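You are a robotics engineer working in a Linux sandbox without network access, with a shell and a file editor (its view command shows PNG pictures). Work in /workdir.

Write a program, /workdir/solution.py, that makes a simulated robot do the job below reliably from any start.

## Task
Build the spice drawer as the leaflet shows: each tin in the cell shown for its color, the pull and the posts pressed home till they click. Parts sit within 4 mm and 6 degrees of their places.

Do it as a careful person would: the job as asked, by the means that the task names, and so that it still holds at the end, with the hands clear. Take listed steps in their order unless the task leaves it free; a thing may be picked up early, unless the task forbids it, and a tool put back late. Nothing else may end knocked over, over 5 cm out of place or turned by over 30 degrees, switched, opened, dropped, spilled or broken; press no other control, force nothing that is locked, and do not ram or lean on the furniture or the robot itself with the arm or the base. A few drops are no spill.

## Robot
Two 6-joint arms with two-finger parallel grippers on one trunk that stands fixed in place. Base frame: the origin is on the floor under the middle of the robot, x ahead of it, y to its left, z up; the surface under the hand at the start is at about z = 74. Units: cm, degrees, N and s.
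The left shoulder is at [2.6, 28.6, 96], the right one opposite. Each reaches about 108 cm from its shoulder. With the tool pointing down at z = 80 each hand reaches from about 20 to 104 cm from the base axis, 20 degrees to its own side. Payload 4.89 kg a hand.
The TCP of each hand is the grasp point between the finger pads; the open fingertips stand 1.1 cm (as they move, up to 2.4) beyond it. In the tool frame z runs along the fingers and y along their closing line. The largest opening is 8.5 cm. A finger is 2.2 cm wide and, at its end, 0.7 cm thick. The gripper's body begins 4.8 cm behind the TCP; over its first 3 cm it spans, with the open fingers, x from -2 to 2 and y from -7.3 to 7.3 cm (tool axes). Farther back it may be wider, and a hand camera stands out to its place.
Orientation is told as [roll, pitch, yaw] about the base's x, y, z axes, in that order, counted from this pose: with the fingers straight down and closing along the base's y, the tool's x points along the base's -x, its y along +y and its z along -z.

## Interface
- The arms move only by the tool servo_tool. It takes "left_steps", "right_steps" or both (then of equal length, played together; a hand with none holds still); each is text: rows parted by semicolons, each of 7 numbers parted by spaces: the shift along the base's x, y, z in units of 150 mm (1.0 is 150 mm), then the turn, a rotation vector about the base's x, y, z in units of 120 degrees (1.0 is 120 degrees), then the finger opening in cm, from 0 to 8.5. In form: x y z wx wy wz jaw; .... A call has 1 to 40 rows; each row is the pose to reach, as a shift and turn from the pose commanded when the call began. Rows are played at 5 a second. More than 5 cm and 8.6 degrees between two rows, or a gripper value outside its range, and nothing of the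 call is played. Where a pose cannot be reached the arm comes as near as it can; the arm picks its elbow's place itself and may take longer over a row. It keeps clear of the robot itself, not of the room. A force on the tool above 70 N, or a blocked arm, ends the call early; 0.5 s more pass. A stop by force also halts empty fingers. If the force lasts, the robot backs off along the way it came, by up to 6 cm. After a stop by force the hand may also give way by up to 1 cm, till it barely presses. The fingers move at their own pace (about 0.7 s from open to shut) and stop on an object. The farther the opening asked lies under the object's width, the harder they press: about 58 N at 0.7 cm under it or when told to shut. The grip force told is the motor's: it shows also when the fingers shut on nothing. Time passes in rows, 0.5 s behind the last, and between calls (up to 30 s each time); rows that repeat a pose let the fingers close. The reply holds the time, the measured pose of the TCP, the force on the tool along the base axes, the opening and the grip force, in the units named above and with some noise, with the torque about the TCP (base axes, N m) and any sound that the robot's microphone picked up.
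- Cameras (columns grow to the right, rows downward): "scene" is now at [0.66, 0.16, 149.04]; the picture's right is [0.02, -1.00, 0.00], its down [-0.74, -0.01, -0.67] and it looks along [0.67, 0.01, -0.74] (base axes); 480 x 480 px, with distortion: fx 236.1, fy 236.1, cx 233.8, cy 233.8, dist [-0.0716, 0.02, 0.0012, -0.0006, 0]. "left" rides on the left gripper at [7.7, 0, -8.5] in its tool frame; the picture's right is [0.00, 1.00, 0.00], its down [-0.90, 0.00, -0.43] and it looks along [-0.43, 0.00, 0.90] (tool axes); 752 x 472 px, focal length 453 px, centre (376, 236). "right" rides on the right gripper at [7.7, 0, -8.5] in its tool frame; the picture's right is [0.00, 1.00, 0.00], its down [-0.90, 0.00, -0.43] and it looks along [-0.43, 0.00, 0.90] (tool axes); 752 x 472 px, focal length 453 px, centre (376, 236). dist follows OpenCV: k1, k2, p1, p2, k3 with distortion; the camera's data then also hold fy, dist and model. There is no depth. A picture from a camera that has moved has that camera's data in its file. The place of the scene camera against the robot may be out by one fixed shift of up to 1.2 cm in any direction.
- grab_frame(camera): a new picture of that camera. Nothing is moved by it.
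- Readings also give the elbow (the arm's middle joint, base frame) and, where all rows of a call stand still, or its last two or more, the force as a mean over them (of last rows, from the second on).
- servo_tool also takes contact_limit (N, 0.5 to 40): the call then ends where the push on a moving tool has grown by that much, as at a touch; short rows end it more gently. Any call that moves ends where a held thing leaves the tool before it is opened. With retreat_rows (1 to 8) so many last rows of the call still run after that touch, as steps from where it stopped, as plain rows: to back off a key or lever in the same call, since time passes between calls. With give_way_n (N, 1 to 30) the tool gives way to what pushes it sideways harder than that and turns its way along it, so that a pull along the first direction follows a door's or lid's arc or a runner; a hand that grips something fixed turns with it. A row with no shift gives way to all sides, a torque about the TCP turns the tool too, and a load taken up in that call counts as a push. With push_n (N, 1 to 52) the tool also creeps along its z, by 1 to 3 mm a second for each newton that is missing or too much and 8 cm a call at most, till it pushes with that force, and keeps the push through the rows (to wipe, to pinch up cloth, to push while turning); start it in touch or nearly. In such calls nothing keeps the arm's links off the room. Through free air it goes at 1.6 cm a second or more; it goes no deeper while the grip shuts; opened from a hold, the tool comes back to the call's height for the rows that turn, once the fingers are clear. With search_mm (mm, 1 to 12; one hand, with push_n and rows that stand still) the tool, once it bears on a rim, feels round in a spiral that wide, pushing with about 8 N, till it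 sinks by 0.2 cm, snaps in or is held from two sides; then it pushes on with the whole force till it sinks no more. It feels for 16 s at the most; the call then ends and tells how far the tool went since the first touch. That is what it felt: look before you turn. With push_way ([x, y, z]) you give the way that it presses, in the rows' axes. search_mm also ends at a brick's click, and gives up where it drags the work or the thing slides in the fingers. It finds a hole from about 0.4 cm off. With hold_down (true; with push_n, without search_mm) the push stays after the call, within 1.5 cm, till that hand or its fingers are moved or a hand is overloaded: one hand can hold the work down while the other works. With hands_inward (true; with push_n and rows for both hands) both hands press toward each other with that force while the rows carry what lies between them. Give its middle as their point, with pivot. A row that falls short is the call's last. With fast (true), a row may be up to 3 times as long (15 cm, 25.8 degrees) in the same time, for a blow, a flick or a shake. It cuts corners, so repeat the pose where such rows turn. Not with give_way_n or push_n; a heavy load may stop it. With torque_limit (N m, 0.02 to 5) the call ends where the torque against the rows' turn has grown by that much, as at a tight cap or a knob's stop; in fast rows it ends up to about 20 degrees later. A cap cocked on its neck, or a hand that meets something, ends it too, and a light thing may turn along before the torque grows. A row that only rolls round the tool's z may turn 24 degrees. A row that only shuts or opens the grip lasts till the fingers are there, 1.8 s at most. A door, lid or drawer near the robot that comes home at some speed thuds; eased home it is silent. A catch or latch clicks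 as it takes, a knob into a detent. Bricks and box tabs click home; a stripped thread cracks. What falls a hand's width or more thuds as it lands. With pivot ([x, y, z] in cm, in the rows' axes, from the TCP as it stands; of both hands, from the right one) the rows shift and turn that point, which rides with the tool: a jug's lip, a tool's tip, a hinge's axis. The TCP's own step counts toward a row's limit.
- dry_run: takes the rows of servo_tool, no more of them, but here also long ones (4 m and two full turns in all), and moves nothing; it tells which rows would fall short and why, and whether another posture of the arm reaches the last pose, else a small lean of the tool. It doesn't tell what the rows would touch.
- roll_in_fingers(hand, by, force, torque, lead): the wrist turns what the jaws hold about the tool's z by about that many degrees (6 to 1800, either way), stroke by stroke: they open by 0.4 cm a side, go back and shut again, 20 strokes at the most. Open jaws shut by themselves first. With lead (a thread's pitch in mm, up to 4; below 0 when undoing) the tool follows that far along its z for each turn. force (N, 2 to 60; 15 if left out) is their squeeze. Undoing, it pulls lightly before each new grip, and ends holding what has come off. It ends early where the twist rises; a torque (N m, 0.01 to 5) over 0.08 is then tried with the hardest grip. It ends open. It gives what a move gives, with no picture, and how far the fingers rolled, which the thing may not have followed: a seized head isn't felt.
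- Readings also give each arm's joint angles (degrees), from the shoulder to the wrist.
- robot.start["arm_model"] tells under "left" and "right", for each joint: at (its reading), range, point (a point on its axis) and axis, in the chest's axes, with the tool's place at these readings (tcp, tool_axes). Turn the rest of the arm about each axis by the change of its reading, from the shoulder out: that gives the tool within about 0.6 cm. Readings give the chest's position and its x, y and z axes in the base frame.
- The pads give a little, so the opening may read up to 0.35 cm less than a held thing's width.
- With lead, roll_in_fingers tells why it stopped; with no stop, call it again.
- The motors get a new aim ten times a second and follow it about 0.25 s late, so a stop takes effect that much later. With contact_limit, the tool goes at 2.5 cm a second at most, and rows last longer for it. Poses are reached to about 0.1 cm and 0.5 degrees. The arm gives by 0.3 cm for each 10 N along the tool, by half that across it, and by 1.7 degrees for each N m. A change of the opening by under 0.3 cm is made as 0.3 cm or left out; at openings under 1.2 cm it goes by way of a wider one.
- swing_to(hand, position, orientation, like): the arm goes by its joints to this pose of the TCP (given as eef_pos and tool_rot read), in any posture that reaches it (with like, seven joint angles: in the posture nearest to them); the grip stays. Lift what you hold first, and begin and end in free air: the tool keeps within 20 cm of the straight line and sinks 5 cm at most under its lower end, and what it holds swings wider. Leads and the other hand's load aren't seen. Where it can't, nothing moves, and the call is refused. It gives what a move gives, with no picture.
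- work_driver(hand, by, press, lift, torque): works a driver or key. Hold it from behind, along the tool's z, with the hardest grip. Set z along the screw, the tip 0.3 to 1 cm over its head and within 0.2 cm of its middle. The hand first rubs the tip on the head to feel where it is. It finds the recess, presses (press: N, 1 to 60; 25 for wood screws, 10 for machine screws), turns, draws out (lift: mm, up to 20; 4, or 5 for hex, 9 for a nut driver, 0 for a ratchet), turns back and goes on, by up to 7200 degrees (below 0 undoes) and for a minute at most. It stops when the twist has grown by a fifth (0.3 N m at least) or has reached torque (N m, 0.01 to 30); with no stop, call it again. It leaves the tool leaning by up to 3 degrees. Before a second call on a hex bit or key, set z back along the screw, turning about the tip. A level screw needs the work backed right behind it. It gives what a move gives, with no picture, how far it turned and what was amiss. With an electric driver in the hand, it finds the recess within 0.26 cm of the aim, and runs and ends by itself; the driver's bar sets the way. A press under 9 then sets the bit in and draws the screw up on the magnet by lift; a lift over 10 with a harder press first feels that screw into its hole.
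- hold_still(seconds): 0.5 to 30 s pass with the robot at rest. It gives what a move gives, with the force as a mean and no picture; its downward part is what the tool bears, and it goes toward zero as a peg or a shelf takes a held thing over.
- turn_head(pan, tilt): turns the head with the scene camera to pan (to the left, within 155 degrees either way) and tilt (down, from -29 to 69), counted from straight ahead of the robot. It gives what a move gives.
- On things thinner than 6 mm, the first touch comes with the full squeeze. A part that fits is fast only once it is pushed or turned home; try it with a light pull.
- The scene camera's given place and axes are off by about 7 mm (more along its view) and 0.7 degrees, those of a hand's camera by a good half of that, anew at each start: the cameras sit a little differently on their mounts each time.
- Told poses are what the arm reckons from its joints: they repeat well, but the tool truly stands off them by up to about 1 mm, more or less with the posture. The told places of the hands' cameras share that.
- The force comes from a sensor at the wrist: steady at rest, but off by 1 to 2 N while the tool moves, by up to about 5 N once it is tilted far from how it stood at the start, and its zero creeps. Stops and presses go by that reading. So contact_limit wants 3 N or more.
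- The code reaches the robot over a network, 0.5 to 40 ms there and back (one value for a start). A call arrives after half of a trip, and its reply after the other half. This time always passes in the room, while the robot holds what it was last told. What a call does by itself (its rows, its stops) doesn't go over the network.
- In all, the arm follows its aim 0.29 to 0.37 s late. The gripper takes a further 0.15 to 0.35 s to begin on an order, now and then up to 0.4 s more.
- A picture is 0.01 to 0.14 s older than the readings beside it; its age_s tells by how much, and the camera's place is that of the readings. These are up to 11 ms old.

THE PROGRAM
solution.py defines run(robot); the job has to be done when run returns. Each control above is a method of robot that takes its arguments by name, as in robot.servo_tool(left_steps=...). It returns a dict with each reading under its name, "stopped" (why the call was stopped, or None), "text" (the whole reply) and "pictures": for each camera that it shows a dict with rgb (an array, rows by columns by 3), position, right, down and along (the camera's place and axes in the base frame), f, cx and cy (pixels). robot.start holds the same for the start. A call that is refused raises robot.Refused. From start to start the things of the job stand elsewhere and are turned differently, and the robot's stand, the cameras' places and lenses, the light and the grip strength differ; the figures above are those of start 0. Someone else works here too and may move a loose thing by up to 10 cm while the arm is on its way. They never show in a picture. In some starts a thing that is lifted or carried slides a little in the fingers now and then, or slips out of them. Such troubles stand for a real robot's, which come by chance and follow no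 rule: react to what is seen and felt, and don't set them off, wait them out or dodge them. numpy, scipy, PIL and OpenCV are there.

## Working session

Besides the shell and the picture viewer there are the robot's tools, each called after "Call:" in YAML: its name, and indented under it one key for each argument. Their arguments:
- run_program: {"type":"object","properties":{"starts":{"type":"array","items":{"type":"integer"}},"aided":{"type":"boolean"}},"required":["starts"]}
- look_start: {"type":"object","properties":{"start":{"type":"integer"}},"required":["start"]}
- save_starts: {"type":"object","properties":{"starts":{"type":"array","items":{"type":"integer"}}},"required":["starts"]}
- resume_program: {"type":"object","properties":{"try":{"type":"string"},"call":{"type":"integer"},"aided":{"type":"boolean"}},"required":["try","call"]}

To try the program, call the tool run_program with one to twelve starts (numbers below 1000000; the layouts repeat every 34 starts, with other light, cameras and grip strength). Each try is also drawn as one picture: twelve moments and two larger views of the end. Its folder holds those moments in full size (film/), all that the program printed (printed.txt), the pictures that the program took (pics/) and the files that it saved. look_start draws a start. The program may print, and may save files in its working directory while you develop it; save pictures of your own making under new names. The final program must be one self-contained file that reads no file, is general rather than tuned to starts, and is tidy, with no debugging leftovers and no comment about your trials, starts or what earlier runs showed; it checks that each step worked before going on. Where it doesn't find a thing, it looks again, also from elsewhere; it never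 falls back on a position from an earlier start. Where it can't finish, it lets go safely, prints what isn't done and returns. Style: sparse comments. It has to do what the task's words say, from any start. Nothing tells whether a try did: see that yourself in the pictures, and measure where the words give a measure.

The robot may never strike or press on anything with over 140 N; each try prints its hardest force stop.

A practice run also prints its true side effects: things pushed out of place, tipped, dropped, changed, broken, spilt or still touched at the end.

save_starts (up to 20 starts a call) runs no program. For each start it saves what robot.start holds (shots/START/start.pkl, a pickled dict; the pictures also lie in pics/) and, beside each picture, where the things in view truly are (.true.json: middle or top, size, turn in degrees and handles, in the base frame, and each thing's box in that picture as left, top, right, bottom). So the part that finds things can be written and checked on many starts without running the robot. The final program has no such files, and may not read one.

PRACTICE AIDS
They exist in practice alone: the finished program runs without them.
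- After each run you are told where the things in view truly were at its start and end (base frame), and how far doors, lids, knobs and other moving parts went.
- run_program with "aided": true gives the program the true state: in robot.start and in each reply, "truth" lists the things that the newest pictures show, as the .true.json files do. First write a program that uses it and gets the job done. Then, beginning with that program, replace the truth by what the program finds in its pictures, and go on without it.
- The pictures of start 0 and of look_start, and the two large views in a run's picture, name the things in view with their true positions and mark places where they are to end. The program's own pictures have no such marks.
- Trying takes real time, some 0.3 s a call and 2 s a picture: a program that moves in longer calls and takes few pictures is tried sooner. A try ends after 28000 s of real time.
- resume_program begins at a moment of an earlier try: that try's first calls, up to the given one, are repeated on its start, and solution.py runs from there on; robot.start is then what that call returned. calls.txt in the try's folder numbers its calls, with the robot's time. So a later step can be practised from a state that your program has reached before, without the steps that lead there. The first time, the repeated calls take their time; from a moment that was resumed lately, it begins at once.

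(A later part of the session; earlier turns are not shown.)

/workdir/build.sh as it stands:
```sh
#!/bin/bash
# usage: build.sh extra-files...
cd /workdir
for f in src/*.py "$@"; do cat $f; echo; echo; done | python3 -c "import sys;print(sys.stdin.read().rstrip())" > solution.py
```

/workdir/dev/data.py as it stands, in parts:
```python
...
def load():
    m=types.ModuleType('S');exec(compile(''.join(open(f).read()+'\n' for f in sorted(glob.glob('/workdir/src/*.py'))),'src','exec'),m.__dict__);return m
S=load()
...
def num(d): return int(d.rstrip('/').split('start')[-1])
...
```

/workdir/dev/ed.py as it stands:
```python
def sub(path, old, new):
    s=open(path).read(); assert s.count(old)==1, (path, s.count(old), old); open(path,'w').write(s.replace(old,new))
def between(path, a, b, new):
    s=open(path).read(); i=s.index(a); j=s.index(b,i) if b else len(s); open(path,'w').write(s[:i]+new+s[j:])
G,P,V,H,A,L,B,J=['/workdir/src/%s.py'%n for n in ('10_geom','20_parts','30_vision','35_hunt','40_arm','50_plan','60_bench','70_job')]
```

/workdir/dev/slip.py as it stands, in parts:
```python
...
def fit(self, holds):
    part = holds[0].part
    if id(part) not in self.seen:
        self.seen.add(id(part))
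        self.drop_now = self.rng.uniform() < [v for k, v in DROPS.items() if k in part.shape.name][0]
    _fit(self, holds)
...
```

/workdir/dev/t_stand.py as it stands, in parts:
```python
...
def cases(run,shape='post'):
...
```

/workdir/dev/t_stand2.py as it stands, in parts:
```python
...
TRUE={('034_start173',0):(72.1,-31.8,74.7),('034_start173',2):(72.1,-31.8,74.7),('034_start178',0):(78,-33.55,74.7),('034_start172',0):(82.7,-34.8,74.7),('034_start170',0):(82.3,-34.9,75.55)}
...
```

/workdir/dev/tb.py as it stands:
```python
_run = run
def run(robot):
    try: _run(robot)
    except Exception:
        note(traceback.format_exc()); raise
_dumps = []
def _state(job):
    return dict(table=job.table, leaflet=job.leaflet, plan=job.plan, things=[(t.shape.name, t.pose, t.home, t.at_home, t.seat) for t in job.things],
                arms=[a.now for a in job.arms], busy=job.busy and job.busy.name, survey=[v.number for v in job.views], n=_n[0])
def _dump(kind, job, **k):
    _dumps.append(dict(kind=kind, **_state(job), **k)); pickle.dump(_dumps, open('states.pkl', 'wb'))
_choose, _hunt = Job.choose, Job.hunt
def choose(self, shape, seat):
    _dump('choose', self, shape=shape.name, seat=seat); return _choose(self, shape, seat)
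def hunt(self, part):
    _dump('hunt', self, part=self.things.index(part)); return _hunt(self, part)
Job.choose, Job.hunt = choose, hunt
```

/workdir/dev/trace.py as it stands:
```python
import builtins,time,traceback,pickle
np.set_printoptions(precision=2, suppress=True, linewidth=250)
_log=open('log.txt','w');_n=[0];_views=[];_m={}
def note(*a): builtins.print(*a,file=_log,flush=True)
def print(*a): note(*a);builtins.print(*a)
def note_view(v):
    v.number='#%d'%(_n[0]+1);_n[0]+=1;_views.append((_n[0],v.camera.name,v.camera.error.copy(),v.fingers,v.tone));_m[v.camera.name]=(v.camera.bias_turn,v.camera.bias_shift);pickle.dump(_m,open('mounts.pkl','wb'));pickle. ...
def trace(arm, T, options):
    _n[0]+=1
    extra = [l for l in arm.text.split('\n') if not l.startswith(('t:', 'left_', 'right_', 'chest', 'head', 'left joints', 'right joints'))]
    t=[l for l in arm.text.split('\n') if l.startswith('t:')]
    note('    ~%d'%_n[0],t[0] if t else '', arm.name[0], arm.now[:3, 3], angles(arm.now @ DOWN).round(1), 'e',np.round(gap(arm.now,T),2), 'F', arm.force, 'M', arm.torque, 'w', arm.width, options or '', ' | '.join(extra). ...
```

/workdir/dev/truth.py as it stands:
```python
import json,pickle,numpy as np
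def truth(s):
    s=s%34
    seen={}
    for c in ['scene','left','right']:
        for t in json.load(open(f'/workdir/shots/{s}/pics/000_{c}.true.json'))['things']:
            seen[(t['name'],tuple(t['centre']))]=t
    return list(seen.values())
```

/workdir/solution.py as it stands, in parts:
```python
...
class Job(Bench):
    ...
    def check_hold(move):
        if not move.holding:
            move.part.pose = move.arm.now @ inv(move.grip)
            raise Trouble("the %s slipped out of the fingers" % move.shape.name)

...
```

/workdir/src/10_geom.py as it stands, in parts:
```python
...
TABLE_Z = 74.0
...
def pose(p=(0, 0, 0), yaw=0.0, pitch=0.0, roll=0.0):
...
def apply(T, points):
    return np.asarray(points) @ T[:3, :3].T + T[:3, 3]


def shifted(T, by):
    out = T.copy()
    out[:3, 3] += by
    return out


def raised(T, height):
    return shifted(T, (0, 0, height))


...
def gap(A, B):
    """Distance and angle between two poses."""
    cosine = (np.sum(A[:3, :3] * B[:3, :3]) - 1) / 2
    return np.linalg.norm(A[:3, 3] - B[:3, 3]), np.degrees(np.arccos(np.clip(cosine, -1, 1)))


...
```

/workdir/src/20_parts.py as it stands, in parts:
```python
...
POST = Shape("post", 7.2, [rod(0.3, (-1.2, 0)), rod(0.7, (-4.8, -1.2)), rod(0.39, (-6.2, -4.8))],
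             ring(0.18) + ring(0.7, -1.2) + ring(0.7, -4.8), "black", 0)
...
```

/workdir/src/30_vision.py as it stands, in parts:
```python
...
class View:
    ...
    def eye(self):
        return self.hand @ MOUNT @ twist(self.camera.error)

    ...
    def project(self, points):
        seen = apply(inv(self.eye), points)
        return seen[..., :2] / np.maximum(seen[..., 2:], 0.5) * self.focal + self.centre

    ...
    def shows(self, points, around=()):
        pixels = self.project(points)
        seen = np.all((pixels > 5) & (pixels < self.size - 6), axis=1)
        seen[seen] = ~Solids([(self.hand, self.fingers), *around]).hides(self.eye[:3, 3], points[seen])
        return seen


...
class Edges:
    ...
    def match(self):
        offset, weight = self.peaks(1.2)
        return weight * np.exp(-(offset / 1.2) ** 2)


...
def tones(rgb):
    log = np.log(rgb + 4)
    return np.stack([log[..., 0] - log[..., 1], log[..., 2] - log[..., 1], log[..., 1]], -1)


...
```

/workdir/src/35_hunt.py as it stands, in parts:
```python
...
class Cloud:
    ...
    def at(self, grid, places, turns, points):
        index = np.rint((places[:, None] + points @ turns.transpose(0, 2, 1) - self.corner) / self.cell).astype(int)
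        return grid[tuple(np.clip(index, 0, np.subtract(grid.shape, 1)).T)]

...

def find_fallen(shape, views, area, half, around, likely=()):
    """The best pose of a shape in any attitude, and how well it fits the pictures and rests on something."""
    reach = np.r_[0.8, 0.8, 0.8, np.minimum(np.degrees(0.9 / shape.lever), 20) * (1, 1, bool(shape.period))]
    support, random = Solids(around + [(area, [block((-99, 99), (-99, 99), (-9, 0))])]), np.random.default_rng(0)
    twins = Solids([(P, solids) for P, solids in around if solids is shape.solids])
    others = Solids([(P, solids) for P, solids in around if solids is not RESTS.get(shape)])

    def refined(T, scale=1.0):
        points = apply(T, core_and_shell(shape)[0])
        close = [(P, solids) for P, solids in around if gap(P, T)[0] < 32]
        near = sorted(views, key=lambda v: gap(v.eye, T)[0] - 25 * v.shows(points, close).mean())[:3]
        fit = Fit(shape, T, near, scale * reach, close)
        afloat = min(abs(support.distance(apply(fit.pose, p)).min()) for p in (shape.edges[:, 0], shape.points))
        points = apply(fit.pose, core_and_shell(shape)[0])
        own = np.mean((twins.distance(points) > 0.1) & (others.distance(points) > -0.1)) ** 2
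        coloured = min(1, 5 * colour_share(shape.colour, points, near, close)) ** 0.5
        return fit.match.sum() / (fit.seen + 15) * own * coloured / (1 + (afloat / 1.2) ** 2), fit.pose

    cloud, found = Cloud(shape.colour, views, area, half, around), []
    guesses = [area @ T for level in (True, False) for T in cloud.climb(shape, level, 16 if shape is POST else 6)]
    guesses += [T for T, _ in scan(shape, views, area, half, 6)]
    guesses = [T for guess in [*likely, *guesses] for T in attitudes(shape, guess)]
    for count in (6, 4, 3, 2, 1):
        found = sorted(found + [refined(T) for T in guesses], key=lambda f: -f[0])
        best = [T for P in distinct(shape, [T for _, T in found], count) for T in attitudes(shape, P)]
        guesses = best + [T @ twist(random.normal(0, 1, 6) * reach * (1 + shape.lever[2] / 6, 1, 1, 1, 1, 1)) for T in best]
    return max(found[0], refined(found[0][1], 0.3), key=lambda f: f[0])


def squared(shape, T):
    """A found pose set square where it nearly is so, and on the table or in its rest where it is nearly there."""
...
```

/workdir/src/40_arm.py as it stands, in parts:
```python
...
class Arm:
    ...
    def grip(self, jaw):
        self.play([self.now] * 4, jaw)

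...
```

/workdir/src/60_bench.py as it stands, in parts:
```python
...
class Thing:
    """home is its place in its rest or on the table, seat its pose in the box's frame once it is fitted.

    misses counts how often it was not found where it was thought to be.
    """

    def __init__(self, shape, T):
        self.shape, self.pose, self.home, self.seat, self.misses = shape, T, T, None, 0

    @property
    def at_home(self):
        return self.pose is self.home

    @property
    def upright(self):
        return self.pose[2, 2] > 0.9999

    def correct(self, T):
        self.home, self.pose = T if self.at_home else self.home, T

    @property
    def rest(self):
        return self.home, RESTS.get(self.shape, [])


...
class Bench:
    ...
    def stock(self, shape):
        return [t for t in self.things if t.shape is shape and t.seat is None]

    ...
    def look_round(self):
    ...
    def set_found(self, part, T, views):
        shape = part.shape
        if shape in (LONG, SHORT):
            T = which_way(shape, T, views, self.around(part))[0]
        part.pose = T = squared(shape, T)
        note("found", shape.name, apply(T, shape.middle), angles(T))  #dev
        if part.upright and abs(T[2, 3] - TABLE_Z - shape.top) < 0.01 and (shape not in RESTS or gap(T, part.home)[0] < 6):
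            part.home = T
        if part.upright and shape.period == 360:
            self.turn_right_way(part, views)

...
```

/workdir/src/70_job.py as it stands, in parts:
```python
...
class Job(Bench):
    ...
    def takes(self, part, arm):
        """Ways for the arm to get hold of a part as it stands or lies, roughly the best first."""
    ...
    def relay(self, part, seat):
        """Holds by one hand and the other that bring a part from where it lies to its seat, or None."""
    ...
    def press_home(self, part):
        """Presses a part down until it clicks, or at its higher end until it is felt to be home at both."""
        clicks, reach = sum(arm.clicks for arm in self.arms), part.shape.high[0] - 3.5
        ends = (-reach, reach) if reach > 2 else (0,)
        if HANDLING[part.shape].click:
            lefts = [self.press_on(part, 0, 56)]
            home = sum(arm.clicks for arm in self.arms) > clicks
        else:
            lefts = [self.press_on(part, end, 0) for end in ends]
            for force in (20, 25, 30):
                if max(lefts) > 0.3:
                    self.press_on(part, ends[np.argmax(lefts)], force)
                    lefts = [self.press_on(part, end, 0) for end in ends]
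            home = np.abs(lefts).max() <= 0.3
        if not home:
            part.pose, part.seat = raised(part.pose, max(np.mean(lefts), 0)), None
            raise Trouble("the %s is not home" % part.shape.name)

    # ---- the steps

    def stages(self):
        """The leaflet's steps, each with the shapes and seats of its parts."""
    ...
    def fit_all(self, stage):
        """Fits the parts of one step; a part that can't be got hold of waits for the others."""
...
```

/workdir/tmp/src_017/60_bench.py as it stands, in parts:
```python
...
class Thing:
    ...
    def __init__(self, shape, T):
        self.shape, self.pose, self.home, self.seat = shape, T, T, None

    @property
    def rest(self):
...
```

```bash
cd /workdir; for d in runs/0[1-3]*; do grep -q "DROP" $d/log.txt 2>/dev/null && continue; grep -q "^DROPS" $d/solution.py 2>/dev/null && continue; n=$(grep -c "slipped" $d/log.txt 2>/dev/null); if [ "${n:-0}" -gt 0 ]; then echo "$(basename $d): $(grep -B1 'TROUBLE.*slipped' $d/log.txt | grep -v '^--' | sed -E 's/ +/ /g; s/ e \[.*//; s/TROUBLE the//; s/slipped out of the fingers//; s/\] \[.*/]/; s/~[0-9]+ t: [0-9.]+//' | tr '\n' ' ' | cut -c1-150) => $(tail -1 $d/printed.txt | cut -c1-50)"; fi; done; ls -d runs/02[0-9]* runs/031* | wc -l
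```

```text
017_start21:   l [71.53 33.52 97.36]  short divider   => The spice drawer is built.
017_start33:   r [ 81.71 -12.27 93.07]  post   => Stopped: the post is not where it was. Not fitted:
020_start47:   r [ 66.96 -48.83 79.52]  rail   => The spice drawer is built.
021_start53:   r [ 87.07 -35.69 88.06]  pull   => The spice drawer is built.
021_start54:   l [67.74 37.02 83.32]  short divider    r [ 86. -38.3 90.51]  rail   => The spice drawer is built.
023_start103:   r [ 72.16 -27.11 87.97]  blue tin   => The spice drawer is built.
023_start123:   l [81.7 18.34 87.97]  pull   => The spice drawer is built.
025_start107:   l [84.25 20. 91.64]  pull   => Stopped: no arm can bring the pull to its place. N
025_start128:   l [91.22 2.47 83.07]  long divider    r [67.76 -6.82 95.88]  red tin   => Stopped: the red tin was not found. Not fitted: re
026_start136:   l [66.27 36.49 97.49]  short divider    r [72.46 -8.81 93.16]  post   => The spice drawer is built.
026_start146:   l [66.13 3.29 93.31]  long divider    r [66.07 -8.3 95.9 ]  yellow tin   => The spice drawer is built.
026_start148:   r [ 69.36 -21.57 95.88]  blue tin   => Stopped: the blue tin was not found. Not fitted: b
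026_start151:   l [78.17 8.34 87.9 ]  long divider   => The spice drawer is built.
027_start146:   l [70.29 25.83 89.14]  front   => The spice drawer is built.
027_start156:   r [ 68.26 -13.52 93.06]  yellow tin   => The spice drawer is built.
027_start161:   l [90.85 29.65 78.69]  pull   => The spice drawer is built.
027_start163:   l [65.48 40.6 95.36]  short divider    l [63.92 38.86 92.24]  short divider   => The spice drawer is built.
027_start168:   l [69.29 39.18 95.37]  short divider   => The spice drawer is built.
031_start172:   r [ 75.88 -15.79 89.1 ]  yellow tin   => The spice drawer is built.
031_start176:   l [90.39 28.08 83.63]  pull   => The spice drawer is built.
031_start177:   r [ 67.11 -18.24 83.01]  post   => The spice drawer is built.
031_start178:   l [63.58 42.36 93.27]  short divider   => The spice drawer is built.
86
```

```bash
cd /workdir/dev; cat > t_stand3.py <<'E'
from t_stand2 import *
def blot(T,views,around,out=1.35):
    tot=n=0
    for v in views:
        pts=S.apply(T,np.c_[0*axis,0*axis,axis]);eye=v.eye[:3,3]
        vis=v.shows(pts,around)
        if vis.sum()<5: continue
        side=np.cross(T[:3,2],pts[7]-eye);side/=np.linalg.norm(side)+1e-9
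        along=np.cross(side,pts[7]-eye);along*=np.sign(along@T[:3,2])/np.linalg.norm(along)
        ring=np.r_[pts+out*side,pts-out*side,[pts[-1]+1.2*along+k*side for k in (-.6,0,.6)]*2,[pts[0]-1.2*along+k*side for k in (-.6,0,.6)]*2]
        ring=eye+(ring-eye)*((74.1-eye[2])/(ring[:,2]-eye[2]))[:,None]
        lg=lambda P:np.log(v.at(np.clip(v.project(P),0,v.size-1)[:,None])[:,0].mean(-1)+4)
        c=np.quantile(lg(pts[vis]),.75);ok=v.shows(ring,around)
        tot+=(np.clip((lg(ring)-c)/.7,-.3,1)*ok).mean()*vis.mean();n+=vis.mean()
    return tot/(n+.4)
if __name__=='__main__':
  C={}
  for f in ('034_start170','034_start173'):
    for run,k,a,ns,F in pickle.load(open('/workdir/tmp/cands_%s.pkl'%f,'rb')):
        if run not in C: C[run]=list(cases(run))
        c=C[run][k];views=[c['V'][int(n[1:])] for n in ns];t=TRUE.get((run,k))
        rows=[(q,blot(T,views,c['around']),S.apply(T,S.POST.middle),T[2,2]) for q,T in F]
        print(run[2:3],run[-3:],k,a,' | '.join('%d q%.2f s%.2f %s %s'%(i,*rows[i][:2],rows[i][2].round(1),'TRUE' if t and np.linalg.norm(rows[i][2]-t)<1 else '') for i in np.argsort([-r[1] for r in rows])[:2]))
E
python3 t_stand3.py
```

```text
4 170 0 0 0 q0.36 s0.34 [ 82.4 -34.7  75.7] TRUE | 3 q0.26 s0.33 [ 81.9 -34.8  76. ] TRUE
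4 170 0 1 1 q0.32 s0.37 [ 82.3 -34.9  75.5] TRUE | 3 q0.24 s0.29 [ 81.9 -34.8  76.3] TRUE
4 170 0 2 0 q0.44 s0.30 [ 82.3 -34.9  75.6] TRUE | 4 q0.26 s0.25 [ 81.9 -34.8  76.5] 
4 170 1 0 8 q0.22 s0.27 [51.3 20.5 74.5]  | 0 q0.49 s0.23 [58.4 12.7 81.9] 
4 170 1 1 0 q0.48 s0.13 [58.4 12.7 81.9]  | 1 q0.24 s0.11 [58.7 12.9 81.7] 
4 170 2 0 8 q0.23 s0.24 [51.2 22.5 75.3]  | 0 q0.51 s0.23 [58.4 12.6 81.9] 
4 170 2 1 0 q0.50 s0.13 [58.4 12.6 81.9]  | 8 q0.20 s0.02 [42.4 12.9 75. ] 
4 172 0 0 7 q0.22 s0.33 [ 80.9 -36.9  76. ]  | 8 q0.22 s0.32 [ 79.6 -37.3  74.9] 
4 172 0 1 7 q0.24 s0.31 [ 83.1 -34.3  75.7]  | 4 q0.26 s0.23 [ 81.9 -36.5  77.5] 
4 172 0 2 5 q0.24 s0.34 [ 83.3 -35.7  76.4]  | 0 q0.27 s0.33 [ 83.1 -33.4  76.5] 
4 174 0 0 2 q0.30 s0.27 [ 80.4 -44.1  77. ]  | 4 q0.24 s0.20 [ 85.  -32.7  79.5] 
4 175 0 0 1 q0.38 s0.74 [ 67.7 -29.6  74.7]  | 0 q0.71 s0.74 [ 67.8 -29.8  74.9] 
4 175 1 0 0 q0.67 s0.80 [ 66.8 -28.4  74.9]  | 9 q0.26 s0.79 [ 66.6 -28.4  74.5] 
4 175 2 0 0 q0.56 s0.88 [ 86.8 -23.6  74.8]  | 6 q0.27 s0.88 [ 86.6 -23.7  74.4] 
4 173 0 0 4 q0.23 s0.71 [ 71.7 -32.5  75.1] TRUE | 0 q0.27 s0.65 [ 72.2 -31.6  74.8] TRUE
4 173 0 1 5 q0.21 s0.85 [ 71.7 -31.9  74.1] TRUE | 3 q0.21 s0.63 [ 72.1 -31.6  74.9] TRUE
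4 173 0 2 0 q0.25 s0.93 [ 71.9 -32.2  74.6] TRUE | 2 q0.23 s0.85 [ 71.9 -32.4  75.1] TRUE
4 173 1 0 7 q0.24 s0.80 [ 72.1 -32.2  74.7]  | 5 q0.25 s0.15 [ 75.5 -41.3  75.9] 
4 173 1 1 5 q0.21 s0.65 [ 71.9 -31.7  75. ]  | 7 q0.21 s0.62 [ 73.  -31.8  75. ] 
4 173 1 2 7 q0.20 s0.70 [ 73.4 -31.9  75.3]  | 9 q0.20 s0.63 [ 73.8 -31.9  74.5] 
4 173 2 0 5 q0.26 s0.71 [ 72.1 -31.7  74.5] TRUE | 7 q0.24 s0.69 [ 72.1 -32.4  75.1] TRUE
4 173 2 1 4 q0.23 s0.80 [ 72.3 -32.4  75.2] TRUE | 9 q0.21 s0.66 [ 72.  -31.6  74.4] TRUE
4 173 2 2 4 q0.28 s0.36 [ 68.2 -44.2  76.4]  | 9 q0.25 s0.32 [ 66.7 -44.2  75.8] 
4 178 0 0 0 q0.29 s0.55 [ 78.  -33.6  74.6] TRUE | 5 q0.22 s0.42 [ 79.  -34.2  74.6] 
4 178 0 1 5 q0.23 s0.24 [ 79.1 -35.1  75.8]  | 2 q0.24 s0.20 [ 77.3 -34.9  77.4] 
4 178 0 2 3 q0.23 s0.52 [ 77.5 -33.3  74.7] TRUE | 9 q0.18 s0.31 [ 80.4 -34.6  74.4] 
3 176 0 0 1 q0.29 s0.30 [ 95.2 -28.6  77.9]  | 0 q0.41 s0.27 [ 94.3 -28.1  78. ] 
3 176 0 1 0 q0.44 s0.28 [ 94.3 -28.1  78. ]  | 8 q0.21 s0.14 [ 84.2 -38.9  76.4] 
3 176 0 2 6 q0.21 s0.32 [ 85.4 -40.   75.1]  | 3 q0.29 s0.31 [ 95.  -27.7  78.1] 
3 176 1 0 0 q0.63 s0.81 [54.   4.4 77. ]  | 3 q0.25 s0.38 [53.5  4.5 77.2] 
3 176 2 0 5 q0.25 s0.42 [51.3 12.2 75.9]  | 6 q0.25 s0.38 [51.5 12.  76.8] 
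3 176 2 1 6 q0.29 s0.21 [ 85.3 -39.6  76. ]  | 5 q0.31 s0.20 [ 85.1 -39.5  76.2] 
3 176 2 2 3 q0.29 s0.25 [ 85.3 -39.8  75.2]  | 8 q0.23 s0.25 [ 85.1 -40.3  75.2] 
3 171 0 0 0 q0.55 s0.25 [ 83.3 -31.   78.1]  | 3 q0.29 s0.18 [ 90.4 -38.   74.6] 
3 171 1 0 0 q0.64 s0.80 [54.7  4.7 77.1]  | 2 q0.28 s0.35 [54.4  4.4 77. ] 
3 171 1 1 5 q0.27 s0.17 [ 91.6 -39.   75.7]  | 0 q0.40 s0.17 [ 92.5 -40.5  74.6] 
3 171 1 2 7 q0.26 s0.12 [ 91.1 -39.7  75.5]  | 3 q0.30 s0.09 [ 91.2 -39.9  75. ] 
3 171 2 0 6 q0.30 s0.00 [ 91.5 -41.5  74.6]  | 8 q0.27 s-0.07 [ 89.7 -39.1  75.2] 
3 171 2 1 7 q0.28 s0.27 [ 90.2 -42.1  75.9]  | 9 q0.26 s-0.03 [ 90.1 -40.2  77. ] 
3 171 2 2 8 q0.23 s0.25 [ 98.4 -26.5  75. ]  | 1 q0.37 s0.15 [ 90.1 -37.6  75.1] 
```

```bash
cd /workdir/dev; python3 - <<'E'
from ed import *
sub(H,'''def find_fallen(''','''def blot(T, views, around):
    """How much darker a post is than the bare table all round it; its own shadow may blur its edges."""
    axis, total, weight = apply(T, np.linspace((0, 0, -5.9), (0, 0, -0.3), 15)), 0, 0.4
    for view in views:
        eye, seen = view.eye[:3, 3], view.shows(axis, around)
        side = np.cross(T[:3, 2], axis[7] - eye)
        along = np.cross(axis[7] - eye, side)
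        side, along = (way / max(np.linalg.norm(way), 1e-6) for way in (side, along))
        ends = [end + k * side for end in (axis[0] - 1.2 * along, axis[-1] + 1.2 * along) for k in np.linspace(-0.6, 0.6, 6)]
        rays = np.r_[axis + 1.35 * side, axis - 1.35 * side, ends] - eye
        table = eye + rays * (TABLE_Z + 0.1 - eye[2]) / np.minimum(rays[:, 2:], -1)
        if seen.sum() >= 5:
            own, beside = (tones(view.at(view.project(points)[:, None])[:, 0])[:, 2] for points in (axis[seen], table))
            total += seen.mean() * np.mean(np.clip((beside - np.quantile(own, 0.75)) / 0.7, -0.3, 1) * view.shows(table, around))
            weight += seen.mean()
    return total / weight


def find_fallen(''')
sub(H,'''        return fit.match.sum() / (fit.seen + 15) * own * coloured / (1 + (afloat / 1.2) ** 2), fit.pose
''','''        dark = 0.6 * max(0, blot(fit.pose, near, close) - 0.35) if shape is POST else 0
        return (fit.match.sum() / (fit.seen + 15) + dark) * own * coloured / (1 + (afloat / 1.2) ** 2), fit.pose
''')
sub(B,'''    misses counts how often it was not found where it was thought to be.
''','''    misses counts how often it was not found where it was thought to be; tipped tells that it has lain over.
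''')
sub(B,'''        self.shape, self.pose, self.home, self.seat, self.misses = shape, T, T, None, 0
''','''        self.shape, self.pose, self.home, self.seat = shape, T, T, None
        self.misses, self.tipped = 0, False
''')
sub(B,'''        part.pose = T = squared(shape, T)
''','''        if shape is POST and T[2, 2] * part.pose[2, 2] < -0.9:
            T = T @ shape.reverse
        part.pose = T = squared(shape, T)
        part.tipped |= abs(T[2, 2]) < 0.95
''')
sub(J,'''            part.pose, part.seat = raised(part.pose, max(np.mean(lefts), 0)), None
''','''            part.pose, part.seat = raised(part.pose, max(np.mean(lefts), 0)), None
            if part.shape is POST and part.tipped:
                # Its two ends look nearly alike, and only one of them clicks.
                part.pose = part.pose @ POST.reverse
''')
E
python3 - <<'E'
import numpy as np
z=np.array([0,0,1.]);s=np.array([1.,0,0])
side=np.cross(z,s);print(np.cross(s,side))
E
cat > t_stand4.py <<'E'
from t_stand import *
for run in sys.argv[1:]:
    c=next(cases(run));likely=[c['pose'],c['home']];views=[]
    for a,(ns,l) in enumerate(c['att'][:2]):
        t0=time.time();place=np.r_[S.apply(likely[0],S.POST.middle)[:2],74]
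        views=[c['V'][n] for n in ns]+views[:3]
        q,T=S.find_fallen(S.POST,views+c['sv'],S.shifted(c['table'],place-c['table'][:3,3]),[20.35]*2,c['around'],likely)
        print(run,a,'%.0fs %.2f'%(time.time()-t0,q),S.apply(T,S.POST.middle),T[:3,2],flush=True);likely=[T]+likely
E
export OMP_NUM_THREADS=1 OPENBLAS_NUM_THREADS=1; (python3 t_stand4.py 034_start170 034_start172 034_start175 > ../tmp/a.txt 2>&1 &) ; python3 t_stand4.py 034_start173 034_start178 034_start174 2>&1 | tail; sleep 20; cat ../tmp/a.txt; cat drag.py; sed -n 1,60p ../src/50_plan.py
```

```text
[0. 0. 1.]
034_start173 0 31s 0.45 [ 72.166 -31.567  74.844] [-1.     0.003 -0.028]
034_start173 1 31s 0.53 [ 72.158 -32.323  74.998] [-0.991  0.082 -0.105]
034_start178 0 28s 0.41 [ 77.988 -33.577  74.601] [-0.963  0.268  0.039]
034_start178 1 26s 0.39 [ 77.997 -33.555  74.533] [-0.964  0.255  0.071]
034_start174 0 24s 0.60 [ 83.865 -32.28   79.496] [-0.009 -0.007  1.   ]
034_start170 0 31s 0.36 [ 82.362 -34.748  75.659] [-0.301 -0.816 -0.493]
034_start170 1 31s 0.38 [100.236 -18.832  78.382] [-0.449  0.392  0.803]
034_start172 0 28s 0.28 [ 81.792 -36.809  76.442] [-0.395  0.371  0.84 ]
034_start172 1 28s 0.39 [ 83.166 -33.533  76.777] [ 0.151 -0.266  0.952]
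034_start175 0 28s 0.97 [ 67.832 -29.756  74.853] [-0.867  0.498  0.01 ]
def build(self):
    self.look_round()
    st = self.stages()
    for k, (shape, seat) in enumerate(st[5][:3]):
        move = self.choose(shape, seat)[0]
        self.take(move)
        c = self.box.pose[:3, 3]
        side = apply(self.table, (0, 0, 0)) - apply(self.table, (1, 0, 0))
        if k == 0:
            self.set_down(move)
            move.part.pose = raised(move.part.pose, 1.0)
        else:
            T = pose(c + side * (14.2 if k == 1 else 0), angles(self.box.pose)[0], 0 if k == 1 else 12)
            T[2, 3] = 74 + shape.top + 1.5
            best = [T @ pose(yaw=y) @ move.grip for y in (0, 180, 90, 270)]
            self.carry(move, [raised(G, 6) for G in best if move.arm.posture(G)])
            move.arm.move(raised(move.arm.now, -6), step=0.5, contact_limit=4)
            move.part.pose = move.arm.now @ inv(move.grip)
            self.let_go(move)
        note("DRAG released", k)
        self.hunt(move.part)
        self.fit_all([(shape, seat)])
Job.build = build
# ---------------------------------------------------------------- planning

CARRY_Z = 88.0
LOOK_TILTS = [(pitch, roll) for pitch in (20, 10, 0, -12, -25, -40) for roll in (0, -12, 12, -25, 25, -38, 38)]


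class Planner:
    """Judges poses of one arm, with the points of what it holds (tool frame), and finds ways between them."""

    def __init__(self, arm, other, walls, things, load=np.zeros((0, 3))):
        self.arm, self.walls, self.things = arm, Solids(walls), Solids(things)
        self.load = np.c_[load, np.zeros(len(load))]
        self.other = np.zeros((0, 4)) if other is None else other.spheres(other.now, round(max(other.width, 0), 1))

    def room(self, T, jaw):
        """The room left to walls and the other arm, and that to loose things."""
        posture = self.arm.posture(T)
        if posture is None:
            return -np.inf, -np.inf
        spare, _, links = posture
        hand = np.r_[hand_spheres(jaw), self.load]
        body = np.r_[np.c_[apply(T, hand[:, :3]), hand[:, 3]], links]
        points, radii = body[:, :3], body[:, 3]
        fixed = min(spare - 1.0, (self.walls.distance(points) - radii).min(), apart(body, self.other) - 4)
        slack = np.where(radii > 1.5, 0.6, 0)
        return fixed, (self.things.distance(points) - radii - slack).min()

    def free(self, T, jaw, margin=0.0):
        fixed, loose = self.room(T, jaw)
        return fixed >= 0 and loose >= margin

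    def through(self, start, stops, jaw, least):
        path, at = [], start
        for stop in stops:
            if max(gap(at, stop)) > 0.05:
                path += self.arm.line(at, stop, 4.6, 8.0)
            at = stop
        for before, T in zip([start] + path, path):
            for k in (0.5, 1):
                if np.any(np.less(self.room(blend(before, T, k), jaw), least)):
                    return None
        return path or [at]

    def lowest(self, T, jaw):
        hand = np.r_[hand_spheres(jaw), self.load]
        return np.min(apply(T, hand[:, :3])[:, 2] - hand[:, 3])

    def headroom(self, T, jaw, points):
        """How high the tool must be over each point to clear the things under it, however it is turned about the upright."""
        hand = np.r_[hand_spheres(jaw), self.load]
        offsets, padding = hand[:, :3] @ T[:3, :3].T, hand[:, 3] + 2.3 + 0.6 * (hand[:, 3] > 1.5)
        out = np.hypot(offsets[:, 0], offsets[:, 1])
        widest = np.argsort(-out - padding)
        hangs = np.r_[-np.inf, np.maximum.accumulate((padding + 0.07 * out - offsets[:, 2])[widest])]
        beside, tops = self.things.from_above(points)
        return (tops + hangs[np.searchsorted(-(out + padding)[widest], -beside)]).max(0)

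    def low_ways(self, start, goal, jaw):
        """Lists of stops that keep the load low, and over bare table where that can be, so that it would not fall far."""
        ends = np.array([start[:3, 3], goal[:3, 3]])
```

```bash
cd /workdir/dev; python3 - <<'E'
from ed import *
sub(H,"if shape is POST else 0\n        return (fit","if shape is POST and abs(fit.pose[2, 2]) < 0.7 else 0\n        return (fit")
sub(B,"tipped tells that it has lain over.","hunted tells that it has been astray.")
sub(B,"self.misses, self.tipped = 0, False","self.misses, self.hunted = 0, False")
sub(B,'''        part.pose = T = squared(shape, T)
        part.tipped |= abs(T[2, 2]) < 0.95
''','''        part.pose = T = squared(shape, T)
        part.hunted = True
''')
sub(J,"part.tipped","part.hunted")
E
cat > flip.py <<'E'
def build(self):
    self.look_round()
    st = self.stages()
    part = sorted(self.stock(POST), key=lambda t: t.pose[0, 3])[0]
    part.pose, part.hunted = part.pose @ POST.reverse, True
    k = int(abs(self.box.pose[0, 3]) * 1000) % 4
    self.fit_all(st[5][k:k + 1])
Job.build = build
E
cd ..; ./build.sh dev/trace.py dev/tb.py dev/flip.py; python3 -c "import solution"; rm -f log.txt
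```

```text
(no output)
```

Call:
run_program:
  starts: [170,173,176]

```text
start 170: the program ran to its end; ended at 164 s after 66 calls; force stops 0; side effects: none; picture: runs/035_start170/film.png
truly, at the start (base frame, cm): spice drawer box middle [69.7, 3.2, 77.1], turned -85.0 degrees; long divider middle [90.4, 10.7, 77.3], turned -105.0 degrees; long divider middle [93.9, 9.8, 77.3], turned -105.0 degrees; short divider middle [72.2, 42.8, 77.3], turned -10.0 degrees; short divider middle [71.6, 39.1, 77.3], turned -10.0 degrees; short divider middle [71.0, 35.3, 77.3], turned -10.0 degrees; slotted drawer front middle [69.1, 24.8, 80.6], turned -95.0 degrees; paprika tin middle [71.0, -28.6, 77.9], turned 178.0 degrees; basil tin middle [93.1, -10.8, 77.9], turned 94.0 degrees; curry tin middle [60.6, -23.6, 77.9], turned 10.0 degrees; salt tin middle [72.9, -19.9, 77.9], turned 60.0 degrees; gallery rail middle [79.6, -39.4, 76.1], turned -18.0 degrees; gallery rail middle [78.3, -43.4, 76.1], turned -18.0 degrees; edge pull middle [91.7, 31.4, 74.9], turned 173.0 degrees; rail post middle [84.2, -18.5, 78.1], turned -93.0 degrees; rail post middle [83.9, -22.7, 78.1], turned -93.0 degrees
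truly, at the end (base frame, cm): spice drawer box middle [69.7, 3.2, 77.1], turned -85.0 degrees; long divider middle [90.4, 10.7, 77.3], turned -105.0 degrees; long divider middle [93.9, 9.8, 77.3], turned -105.0 degrees; short divider middle [72.2, 42.8, 77.3], turned -10.0 degrees; short divider middle [71.6, 39.1, 77.3], turned -10.0 degrees; short divider middle [71.0, 35.3, 77.3], turned -10.0 degrees; slotted drawer front middle [69.1, 24.8, 80.6], turned -95.0 degrees; paprika tin middle [71.0, -28.6, 77.9], turned 178.0 degrees; basil tin middle [93.1, -10.8, 77.9], turned 94.0 degrees; curry tin middle [60.6, -23.6, 77.9], turned 10.0 degrees; salt tin middle [72.9, -19.9, 77.9], turned 60.0 degrees; gallery rail middle [79.6, -39.4, 76.1], turned -18.0 degrees; gallery rail middle [78.3, -43.4, 76.1], turned -18.0 degrees; edge pull middle [91.7, 31.4, 74.9], turned 173.0 degrees; rail post middle [84.2, -18.5, 78.1], turned -93.0 degrees; slotted rest middle [71.6, 39.1, 75.2], turned -10.0 degrees
The spice drawer is built.

start 173: the program ran to its end; ended at 172 s after 68 calls; force stops 0; side effects: none; picture: runs/035_start173/film.png
truly, at the start (base frame, cm): spice drawer box middle [70.4, 0.9, 77.1], turned -92.0 degrees; long divider middle [89.5, -5.1, 77.3], turned -86.0 degrees; long divider middle [93.1, -4.9, 77.3], turned -86.0 degrees; short divider middle [69.0, 42.1, 77.3], turned 20.0 degrees; short divider middle [70.3, 38.5, 77.3], turned 20.0 degrees; short divider middle [71.7, 35.0, 77.3], turned 20.0 degrees; slotted drawer front middle [71.5, 22.3, 80.6], turned -82.0 degrees; paprika tin middle [95.5, -32.8, 77.9], turned 144.0 degrees; basil tin middle [71.1, -20.2, 77.9], turned -100.0 degrees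; curry tin middle [84.7, -45.7, 77.9], turned -22.0 degrees; salt tin middle [69.6, -30.7, 77.9], turned -72.0 degrees; gallery rail middle [67.0, -38.5, 76.1], turned -2.0 degrees; gallery rail middle [66.8, -42.7, 76.1], turned -2.0 degrees; edge pull middle [93.0, 25.5, 74.9], turned -176.0 degrees; rail post middle [82.5, -19.9, 78.1], turned -99.0 degrees; rail post middle [81.8, -24.1, 78.1], turned -99.0 degrees
truly, at the end (base frame, cm): spice drawer box middle [70.4, 0.9, 77.1], turned -92.0 degrees; long divider middle [89.5, -5.1, 77.3], turned -86.0 degrees; long divider middle [93.1, -4.9, 77.3], turned -86.0 degrees; short divider middle [69.0, 42.1, 77.3], turned 20.0 degrees; short divider middle [70.3, 38.5, 77.3], turned 20.0 degrees; short divider middle [71.7, 35.0, 77.3], turned 20.0 degrees; slotted drawer front middle [71.5, 22.3, 80.6], turned -82.0 degrees; paprika tin middle [95.5, -32.8, 77.9], turned 144.0 degrees; basil tin middle [71.1, -20.2, 77.9], turned -100.0 degrees; curry tin middle [84.7, -45.7, 77.9], turned -22.0 degrees; salt tin middle [69.6, -30.7, 77.9], turned -72.0 degrees; gallery rail middle [67.0, -38.5, 76.1], turned -2.0 degrees; gallery rail middle [66.8, -42.7, 76.1], turned -2.0 degrees; edge pull middle [93.0, 25.5, 74.9], turned -176.0 degrees; rail post middle [82.5, -19.9, 78.1], turned -99.0 degrees; rail post middle [81.8, -24.1, 78.1], turned -99.0 degrees
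The spice drawer is built.

start 176: the program ran to its end; ended at 174 s after 67 calls; force stops 0; side effects: none; picture: runs/035_start176/film.png
truly, at the start (base frame, cm): spice drawer box middle [68.1, 4.8, 77.1], turned -91.0 degrees; long divider middle [89.6, 5.1, 77.3], turned -109.0 degrees; long divider middle [93.0, 3.9, 77.3], turned -109.0 degrees; short divider middle [81.7, 42.9, 77.3], turned 7.0 degrees; short divider middle [82.1, 39.1, 77.3], turned 7.0 degrees; short divider middle [82.6, 35.3, 77.3], turned 7.0 degrees; slotted drawer front middle [69.5, 26.1, 80.6], turned -92.0 degrees; paprika tin middle [63.0, -17.7, 77.9], turned 59.0 degrees; basil tin middle [57.7, -29.8, 77.9], turned 71.0 degrees; curry tin middle [83.4, -47.1, 77.9], turned -8.0 degrees; salt tin middle [79.9, -17.7, 77.9], turned -97.0 degrees; gallery rail middle [75.8, -36.1, 76.1], turned -3.0 degrees; gallery rail middle [75.5, -40.3, 76.1], turned -3.0 degrees; edge pull middle [93.3, 23.1, 74.9], turned 99.0 degrees; rail post middle [93.0, -15.6, 78.1], turned -84.0 degrees; rail post middle [93.4, -19.8, 78.1], turned -84.0 degrees
truly, at the end (base frame, cm): spice drawer box middle [68.1, 4.8, 77.1], turned -91.0 degrees; long divider middle [89.6, 5.1, 77.3], turned -109.0 degrees; long divider middle [93.0, 3.9, 77.3], turned -109.0 degrees; short divider middle [81.7, 42.9, 77.3], turned 7.0 degrees; short divider middle [82.1, 39.1, 77.3], turned 7.0 degrees; short divider middle [82.6, 35.3, 77.3], turned 7.0 degrees; slotted drawer front middle [69.5, 26.1, 80.6], turned -92.0 degrees; paprika tin middle [63.0, -17.7, 77.9], turned 59.0 degrees; basil tin middle [57.7, -29.8, 77.9], turned 71.0 degrees; curry tin middle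 [83.4, -47.1, 77.9], turned -8.0 degrees; salt tin middle [79.9, -17.7, 77.9], turned -97.0 degrees; gallery rail middle [75.8, -36.1, 76.1], turned -3.0 degrees; gallery rail middle [75.5, -40.3, 76.1], turned -3.0 degrees; edge pull middle [93.3, 23.1, 74.9], turned 99.0 degrees; rail post middle [93.0, -15.6, 78.1], turned -84.0 degrees; rail post middle [93.4, -19.8, 78.1], turned -84.0 degrees
The spice drawer is built.
```

```bash
cd /workdir; for s in 170 173 176; do echo == $s; sed -n '/=====/,$p' runs/035_start$s/log.txt | grep -vE "^    ~|depth" | cut -c1-170 | head -14; done
```

```text
== 170
===== post
chose post right 0.1 w 1.4 grip [ 0.   0.  -0.9] [-120.   -0.    0.] at [-33.28   0.     0.  ] 2.8 0
sight post #39 q 0.65 n 45 [-0.   -0.02  0.  ]
in hand #45 q 0.48 n 28 [-0.05  0.08  0.  ] loose 0.60 [ 0.09 -0.15  0.19]
box q 0.87 n 107 [ 0.04  0.01 -0.05 -0.08] [0.01 0.01 0.01 0.03]
in hand #48 q 0.54 n 29 [-0.04  0.08  0.  ] loose 0.66 [ 0.08 -0.13  0.13]
base q 0.83 n 96 [-0.    0.01 -0.03  0.04] [0.01 0.01 0.01 0.03]
  left 0.1
  press -0.02 [-2.6 -0.6 13.2] 0
  press -0.12 [-5.9  0.3 19.3] 1
seated #64 q 0.72 n 39 [-0.03 -0.03 -0.05  0.   -0.3   0.  ]
The spice drawer is built.
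== 173
===== post
chose post right 0.1 w 1.4 grip [ 0.   0.  -0.9] [45. -0.  0.] at [125.84   0.    -0.  ] 2.8 0
sight post #39 q 0.53 n 47 [-0.03  0.02  0.  ]
in hand #45 q 0.68 n 33 [ 0.   -0.07  0.  ] loose 0.69 [ 0.04 -0.04  0.4 ]
box q 0.96 n 53 [-0.   -0.01  0.01  0.03] [0.01 0.02 0.03 0.05]
in hand #48 q 0.70 n 33 [ 0.   -0.07  0.  ] loose 0.71 [ 0.03 -0.02  0.25]
base q 0.95 n 43 [ 0.   -0.02  0.   -0.02] [0.01 0.01 0.02 0.05]
  left 0.12
  press -0.01 [-0.9  0.5  7.2] 0
  press -0.02 [-3.5 -1.  16.8] 0
  press -0.1 [-5.6 -2.3 22.6] 1
seated #66 q 0.64 n 38 [ 0.21  0.19 -0.6  -0.    0.25  0.  ]
The spice drawer is built.
== 176
===== post
chose post right 1.0 w 1.4 grip [-0.1   0.17 -0.91] [120.   8.   0.] at [-143.88    8.      0.  ] 2.8 0
sight post #39 q 0.73 n 47 [-0.03 -0.07  0.  ]
in hand #45 q 0.42 n 28 [0.08 0.04 0.  ] loose 0.42 [ 0.05  0.04 -0.15]
box q 0.87 n 51 [ 0.03  0.   -0.01  0.02] [0.01 0.01 0.03 0.05]
in hand #48 q 0.48 n 28 [0.08 0.04 0.  ] loose 0.48 [ 0.09 -0.02  0.02]
base q 0.76 n 48 [-0.01  0.02 -0.   -0.05] [0.01 0.01 0.02 0.04]
  left 0.13
  press -0.01 [-3.5 -1.2 12.7] 0
  press -0.02 [-4.8 -1.4 20. ] 0
  press -0.2 [-7.4 -2.7 26.4] 1
seated #65 q 0.83 n 41 [-0.04  0.04 -0.22  0.   -0.63  0.  ]
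The spice drawer is built.
```

```bash
cd /workdir; sed -n '/^class Handling/,$p;' src/50_plan.py | head -100; grep -n "def \|^class \|^[A-Z_]* =" src/50_plan.py | tail -20; sed -n 1,30p dev/t_ho.py
```

```text
class Handling:
    """How a kind of part is taken and put in.

    width: between the pads. depth: of the fingertips under its top. entry: how far above its seat it first meets
    the drawer. lift: how deep it stands in its rest. offsets: of the grip along it, with their costs.
    gaps: beside each finger. drops: how far above its seat it may be let go. slack: how far above that it may
    stop and yet count as in.
    """

    def __init__(self, width, depth, entry, lift, offsets, leans, turns, gaps=(0.8, 0.5), drops=(0,), click=False):
        self.width, self.depth, self.entry, self.lift, self.offsets = width, depth, entry, lift, offsets
        self.leans, self.turns, self.gaps, self.drops, self.click = leans, turns, gaps, drops, click
        self.slack = entry / 2 if click else max(0.4, entry / 4)


@lru_cache(maxsize=None)
def top_grips(shape):
    """Tool poses in an upright part's frame with their costs and the width between the pads, the cheapest first."""
    how = HANDLING[shape]
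    grips = [(cost + abs(lean) * (0.12 if lean > 0 else 0.16),
              pose(yaw=yaw) @ tool((offset, 0, 1.0 - how.depth), 0, lean) @ pose((0, 0, 1.0 - fingertip(how.width))), how.width)
             for offset, cost in how.offsets for lean in how.leans for yaw in range(0, 360, shape.period and 180 or 15)]
    return sorted(grips, key=lambda g: g[0])


@lru_cache(maxsize=None)
def any_grips(shape):
    """The like for a part that may lie any way up."""
    size, grips = shape.high - shape.low, []
    if shape.period:
        pinches = [(pose(shape.middle), *size), (pose(shape.middle, roll=90), *size[[0, 2, 1]])]
    else:
        pinches = [(pose(shape.middle, pitch=90), 3.6 if shape is POST else size[2], *size[:2]),
                   (pose(shape.middle, pitch=90) @ pose(yaw=90), 1.4, size[2], size[0])]
    if shape is PULL:
        pinches.append((pose(shape.middle, roll=-26), size[0], np.hypot(*size[1:]), 1.6))
    for (frame, length, width, height), lean in itertools.product(pinches, range(-45, 46, 15)):
        half, end = height / 2, length / 2 - (0.6 if lean else 0.1) - length / 20 * bool(shape.period)
        depths = (half + 0.5, half - 0.08, half - 0.25) if half < 2 else (2.5 - half if shape.period else 1.4,)
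        for offset, side, yaw, (k, depth) in itertools.product(np.linspace(-end, end, 9), (0, 180), (0, 180), enumerate(depths)):
            tips = frame @ pose(roll=side) @ tool((offset, 0, -depth), yaw, lean)
            grips.append((3 + 0.2 * abs(offset) + 0.04 * abs(lean) + 0.5 * k, tips @ pose((1.1 * np.sign(lean), 0, -fingertip(width))), width))
    return sorted((g for g in grips if g[2] < 8), key=lambda g: g[0])


def hooks(jaw):
    """Tool poses with the sides of the fingers against an edge along x, to draw it towards -y."""
    for lean in (30, 20, 40, 48, 55, -20, -30):
        way = np.sign(lean)
        yield tool((0, 0, 0), -90 * way, lean) @ pose((1.1 * way, 0, 0.9 - fingertip(jaw)))


def presses():
    """Tool poses with a shut fingertip standing on the origin."""
    for lean, yaw in itertools.product((0, 12, 24), range(0, 360, 30)):
        yield tool((0, 0, 0), yaw, lean) @ pose((0.9 * bool(lean), 0.3, -fingertip(0)))


ANY_TURN = tuple(range(0, 360, 15))
HANDLING = {
    LONG: Handling(0.6, 2.5, 5.4, 1.8, ((0, 0), (2.5, 0.7), (5, 1.5), (8.3, 3), (10, 4), (11.7, 6)),
                   (0, 8, 15, 22, 30, 38, 46, 54), (0, 180), drops=(0, 1, 2)),
    SHORT: Handling(0.6, 2.4, 5.4, 1.8, ((-5.5, 0), (0, 1.5), (5.8, 2.5)), (0, 10, -10, 20, -20, 30, 40), (0, 180)),
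    FRONT: Handling(1.8, 3.4, 5.1, 2.0, ((0, 0), (-5, 3), (5, 3)), (0, 10, -10, 20, -20, 30), (0,)),
    PULL: Handling(3.8, 1.25, 1.7, 0.3, ((0, 0), (2, 2)), (0, 10, -10, 20, -20, 30, 40), (0,), gaps=(1.0, 0.6), click=True),
    POST: Handling(1.4, 3.3, 1.4, 1.2, ((0, 0),), (0, 8, -8, 16, -16, 24, -24, 32, -32), ANY_TURN, gaps=(0.7, 0.45), click=True),
    RAIL: Handling(1.4, 1.3, 1.2, 0.4, ((-4.4, 0), (0, 2), (4.4, 4)), (0, 10, -10, 20, -20, 30), (0, 180), gaps=(0.6, 0.4)),
    **{tin: Handling(5.6, 1.9, 5.4, 0.3, ((0, 0),), (0, 10, -10, 20, -20, 30, -30, 40), ANY_TURN, gaps=(1.1, 0.6), drops=(0, 0.6))
       for tin in TINS.values()}}
3:CARRY_Z = 88.0
4:LOOK_TILTS = [(pitch, roll) for pitch in (20, 10, 0, -12, -25, -40) for roll in (0, -12, 12, -25, 25, -38, 38)]
7:class Planner:
10:    def __init__(self, arm, other, walls, things, load=np.zeros((0, 3))):
15:    def room(self, T, jaw):
28:    def free(self, T, jaw, margin=0.0):
32:    def through(self, start, stops, jaw, least):
44:    def lowest(self, T, jaw):
48:    def headroom(self, T, jaw, points):
58:    def low_ways(self, start, goal, jaw):
79:    def route(self, start, goal, jaw, tries=200):
109:    def viewpoints(self, target, distance, yaw, sight=None, spread=(0, -25, 25, -55, 55, -90, 90, -130, 130)):
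122:class Handling:
131:    def __init__(self, width, depth, entry, lift, offsets, leans, turns, gaps=(0.8, 0.5), drops=(0,), click=False):
138:def top_grips(shape):
148:def any_grips(shape):
167:def hooks(jaw):
174:def presses():
180:ANY_TURN = tuple(range(0, 360, 15))
181:HANDLING = {
from data import *
# clearance along the approach for the failed hand-over
for sh in (S.POST,):
    G=[g for g in S.any_grips(sh) if g[2]>5];Tk=S.top_grips(sh)
    g=min(G,key=lambda g:np.abs(g[1][:3,3]-(-1.55,.08,-3.1)).sum()+np.abs(S.angles(g[1]@S.DOWN)-(-120,0,90)).sum())
    t=min(Tk,key=lambda g:np.abs(S.angles(g[1]@S.DOWN)-(0,16,0)).sum())
    print(g[1][:3,3],S.angles(g[1]@S.DOWN),t[1][:3,3])
    for up in (0,.6):
        print([round(S.apart(S.hand_at(g[1],6.2),S.hand_at(S.raised(t[1],up)@S.pose((0,0,-k)),2.8)),2) for k in range(0,9)])
```

```bash
cd /workdir/dev; cat > t_flip.py <<'E'
from data import *
import time,itertools
names={s.name:s for s in [S.BOX,S.POST_RACK,*S.STOCK]}
class R:
    def __init__(s,n): s.start=pickle.load(open(f'/workdir/shots/{n%34}/start.pkl','rb'))
def job(run,k):
    st=pickle.load(open(f'/workdir/runs/{run}/states.pkl','rb'));s=st[k] if isinstance(k,int) else [x for x in st if k(x)][-1]
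    S.note=lambda *a:None
    ft=S.find_table;S.find_table=lambda p:s['table'];j=S.Job(R(num(run)));S.find_table=ft
    j.table_doubt=0;j.leaflet,j.plan=s['leaflet'],s['plan']
    for n,p,h,ah,seat in s['things']:
        t=S.Thing(names[n],h);t.pose=h if ah else p;t.seat=seat;j.things.append(t)
    j.box=j.things[0]
    for a,T in zip(j.arms,s['arms']): a.now=T
    j.busy=[a for a in j.arms if a.name==s['busy']][0]
    return j,s
if __name__=='__main__':
    j,s=job('034_start170',lambda x:x['kind']=='choose' and x['shape']=='post')
    part=[t for t in j.stock(S.POST) if not t.at_home][0];print(part.pose[:3,3],part.pose[2,2])
    for hole in S.HOLES:
        part.pose=j.box.pose@S.pose((*hole,5.0))@S.POST.reverse
        others=[t for t in j.things if t is not part and t.shape is S.POST and S.gap(t.pose,part.pose)[0]<8]
        for t in others: j.things.remove(t)
        t0=time.time();print(hole,[len(list(j.takes(part,a))) for a in j.arms],end=' ')
        h=j.relay(part,S.pose((*hole,4.8)));print('%.0fs'%(time.time()-t0),h and [(m.arm.name,m.width,m.grip[:3,3].round(1),m.grip[:3,2].round(2)) for m in h],flush=True)
E
python3 t_flip.py
```

```text
[58.454 12.588 85.012] 0.9999999999998475
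(-11.0, -10.4) [27, 27] 8s None
(11.0, -10.4) [90, 38] 12s None
(-11.0, 10.4) [38, 38] 6s None
(11.0, 10.4) [43, 27] 7s None
```

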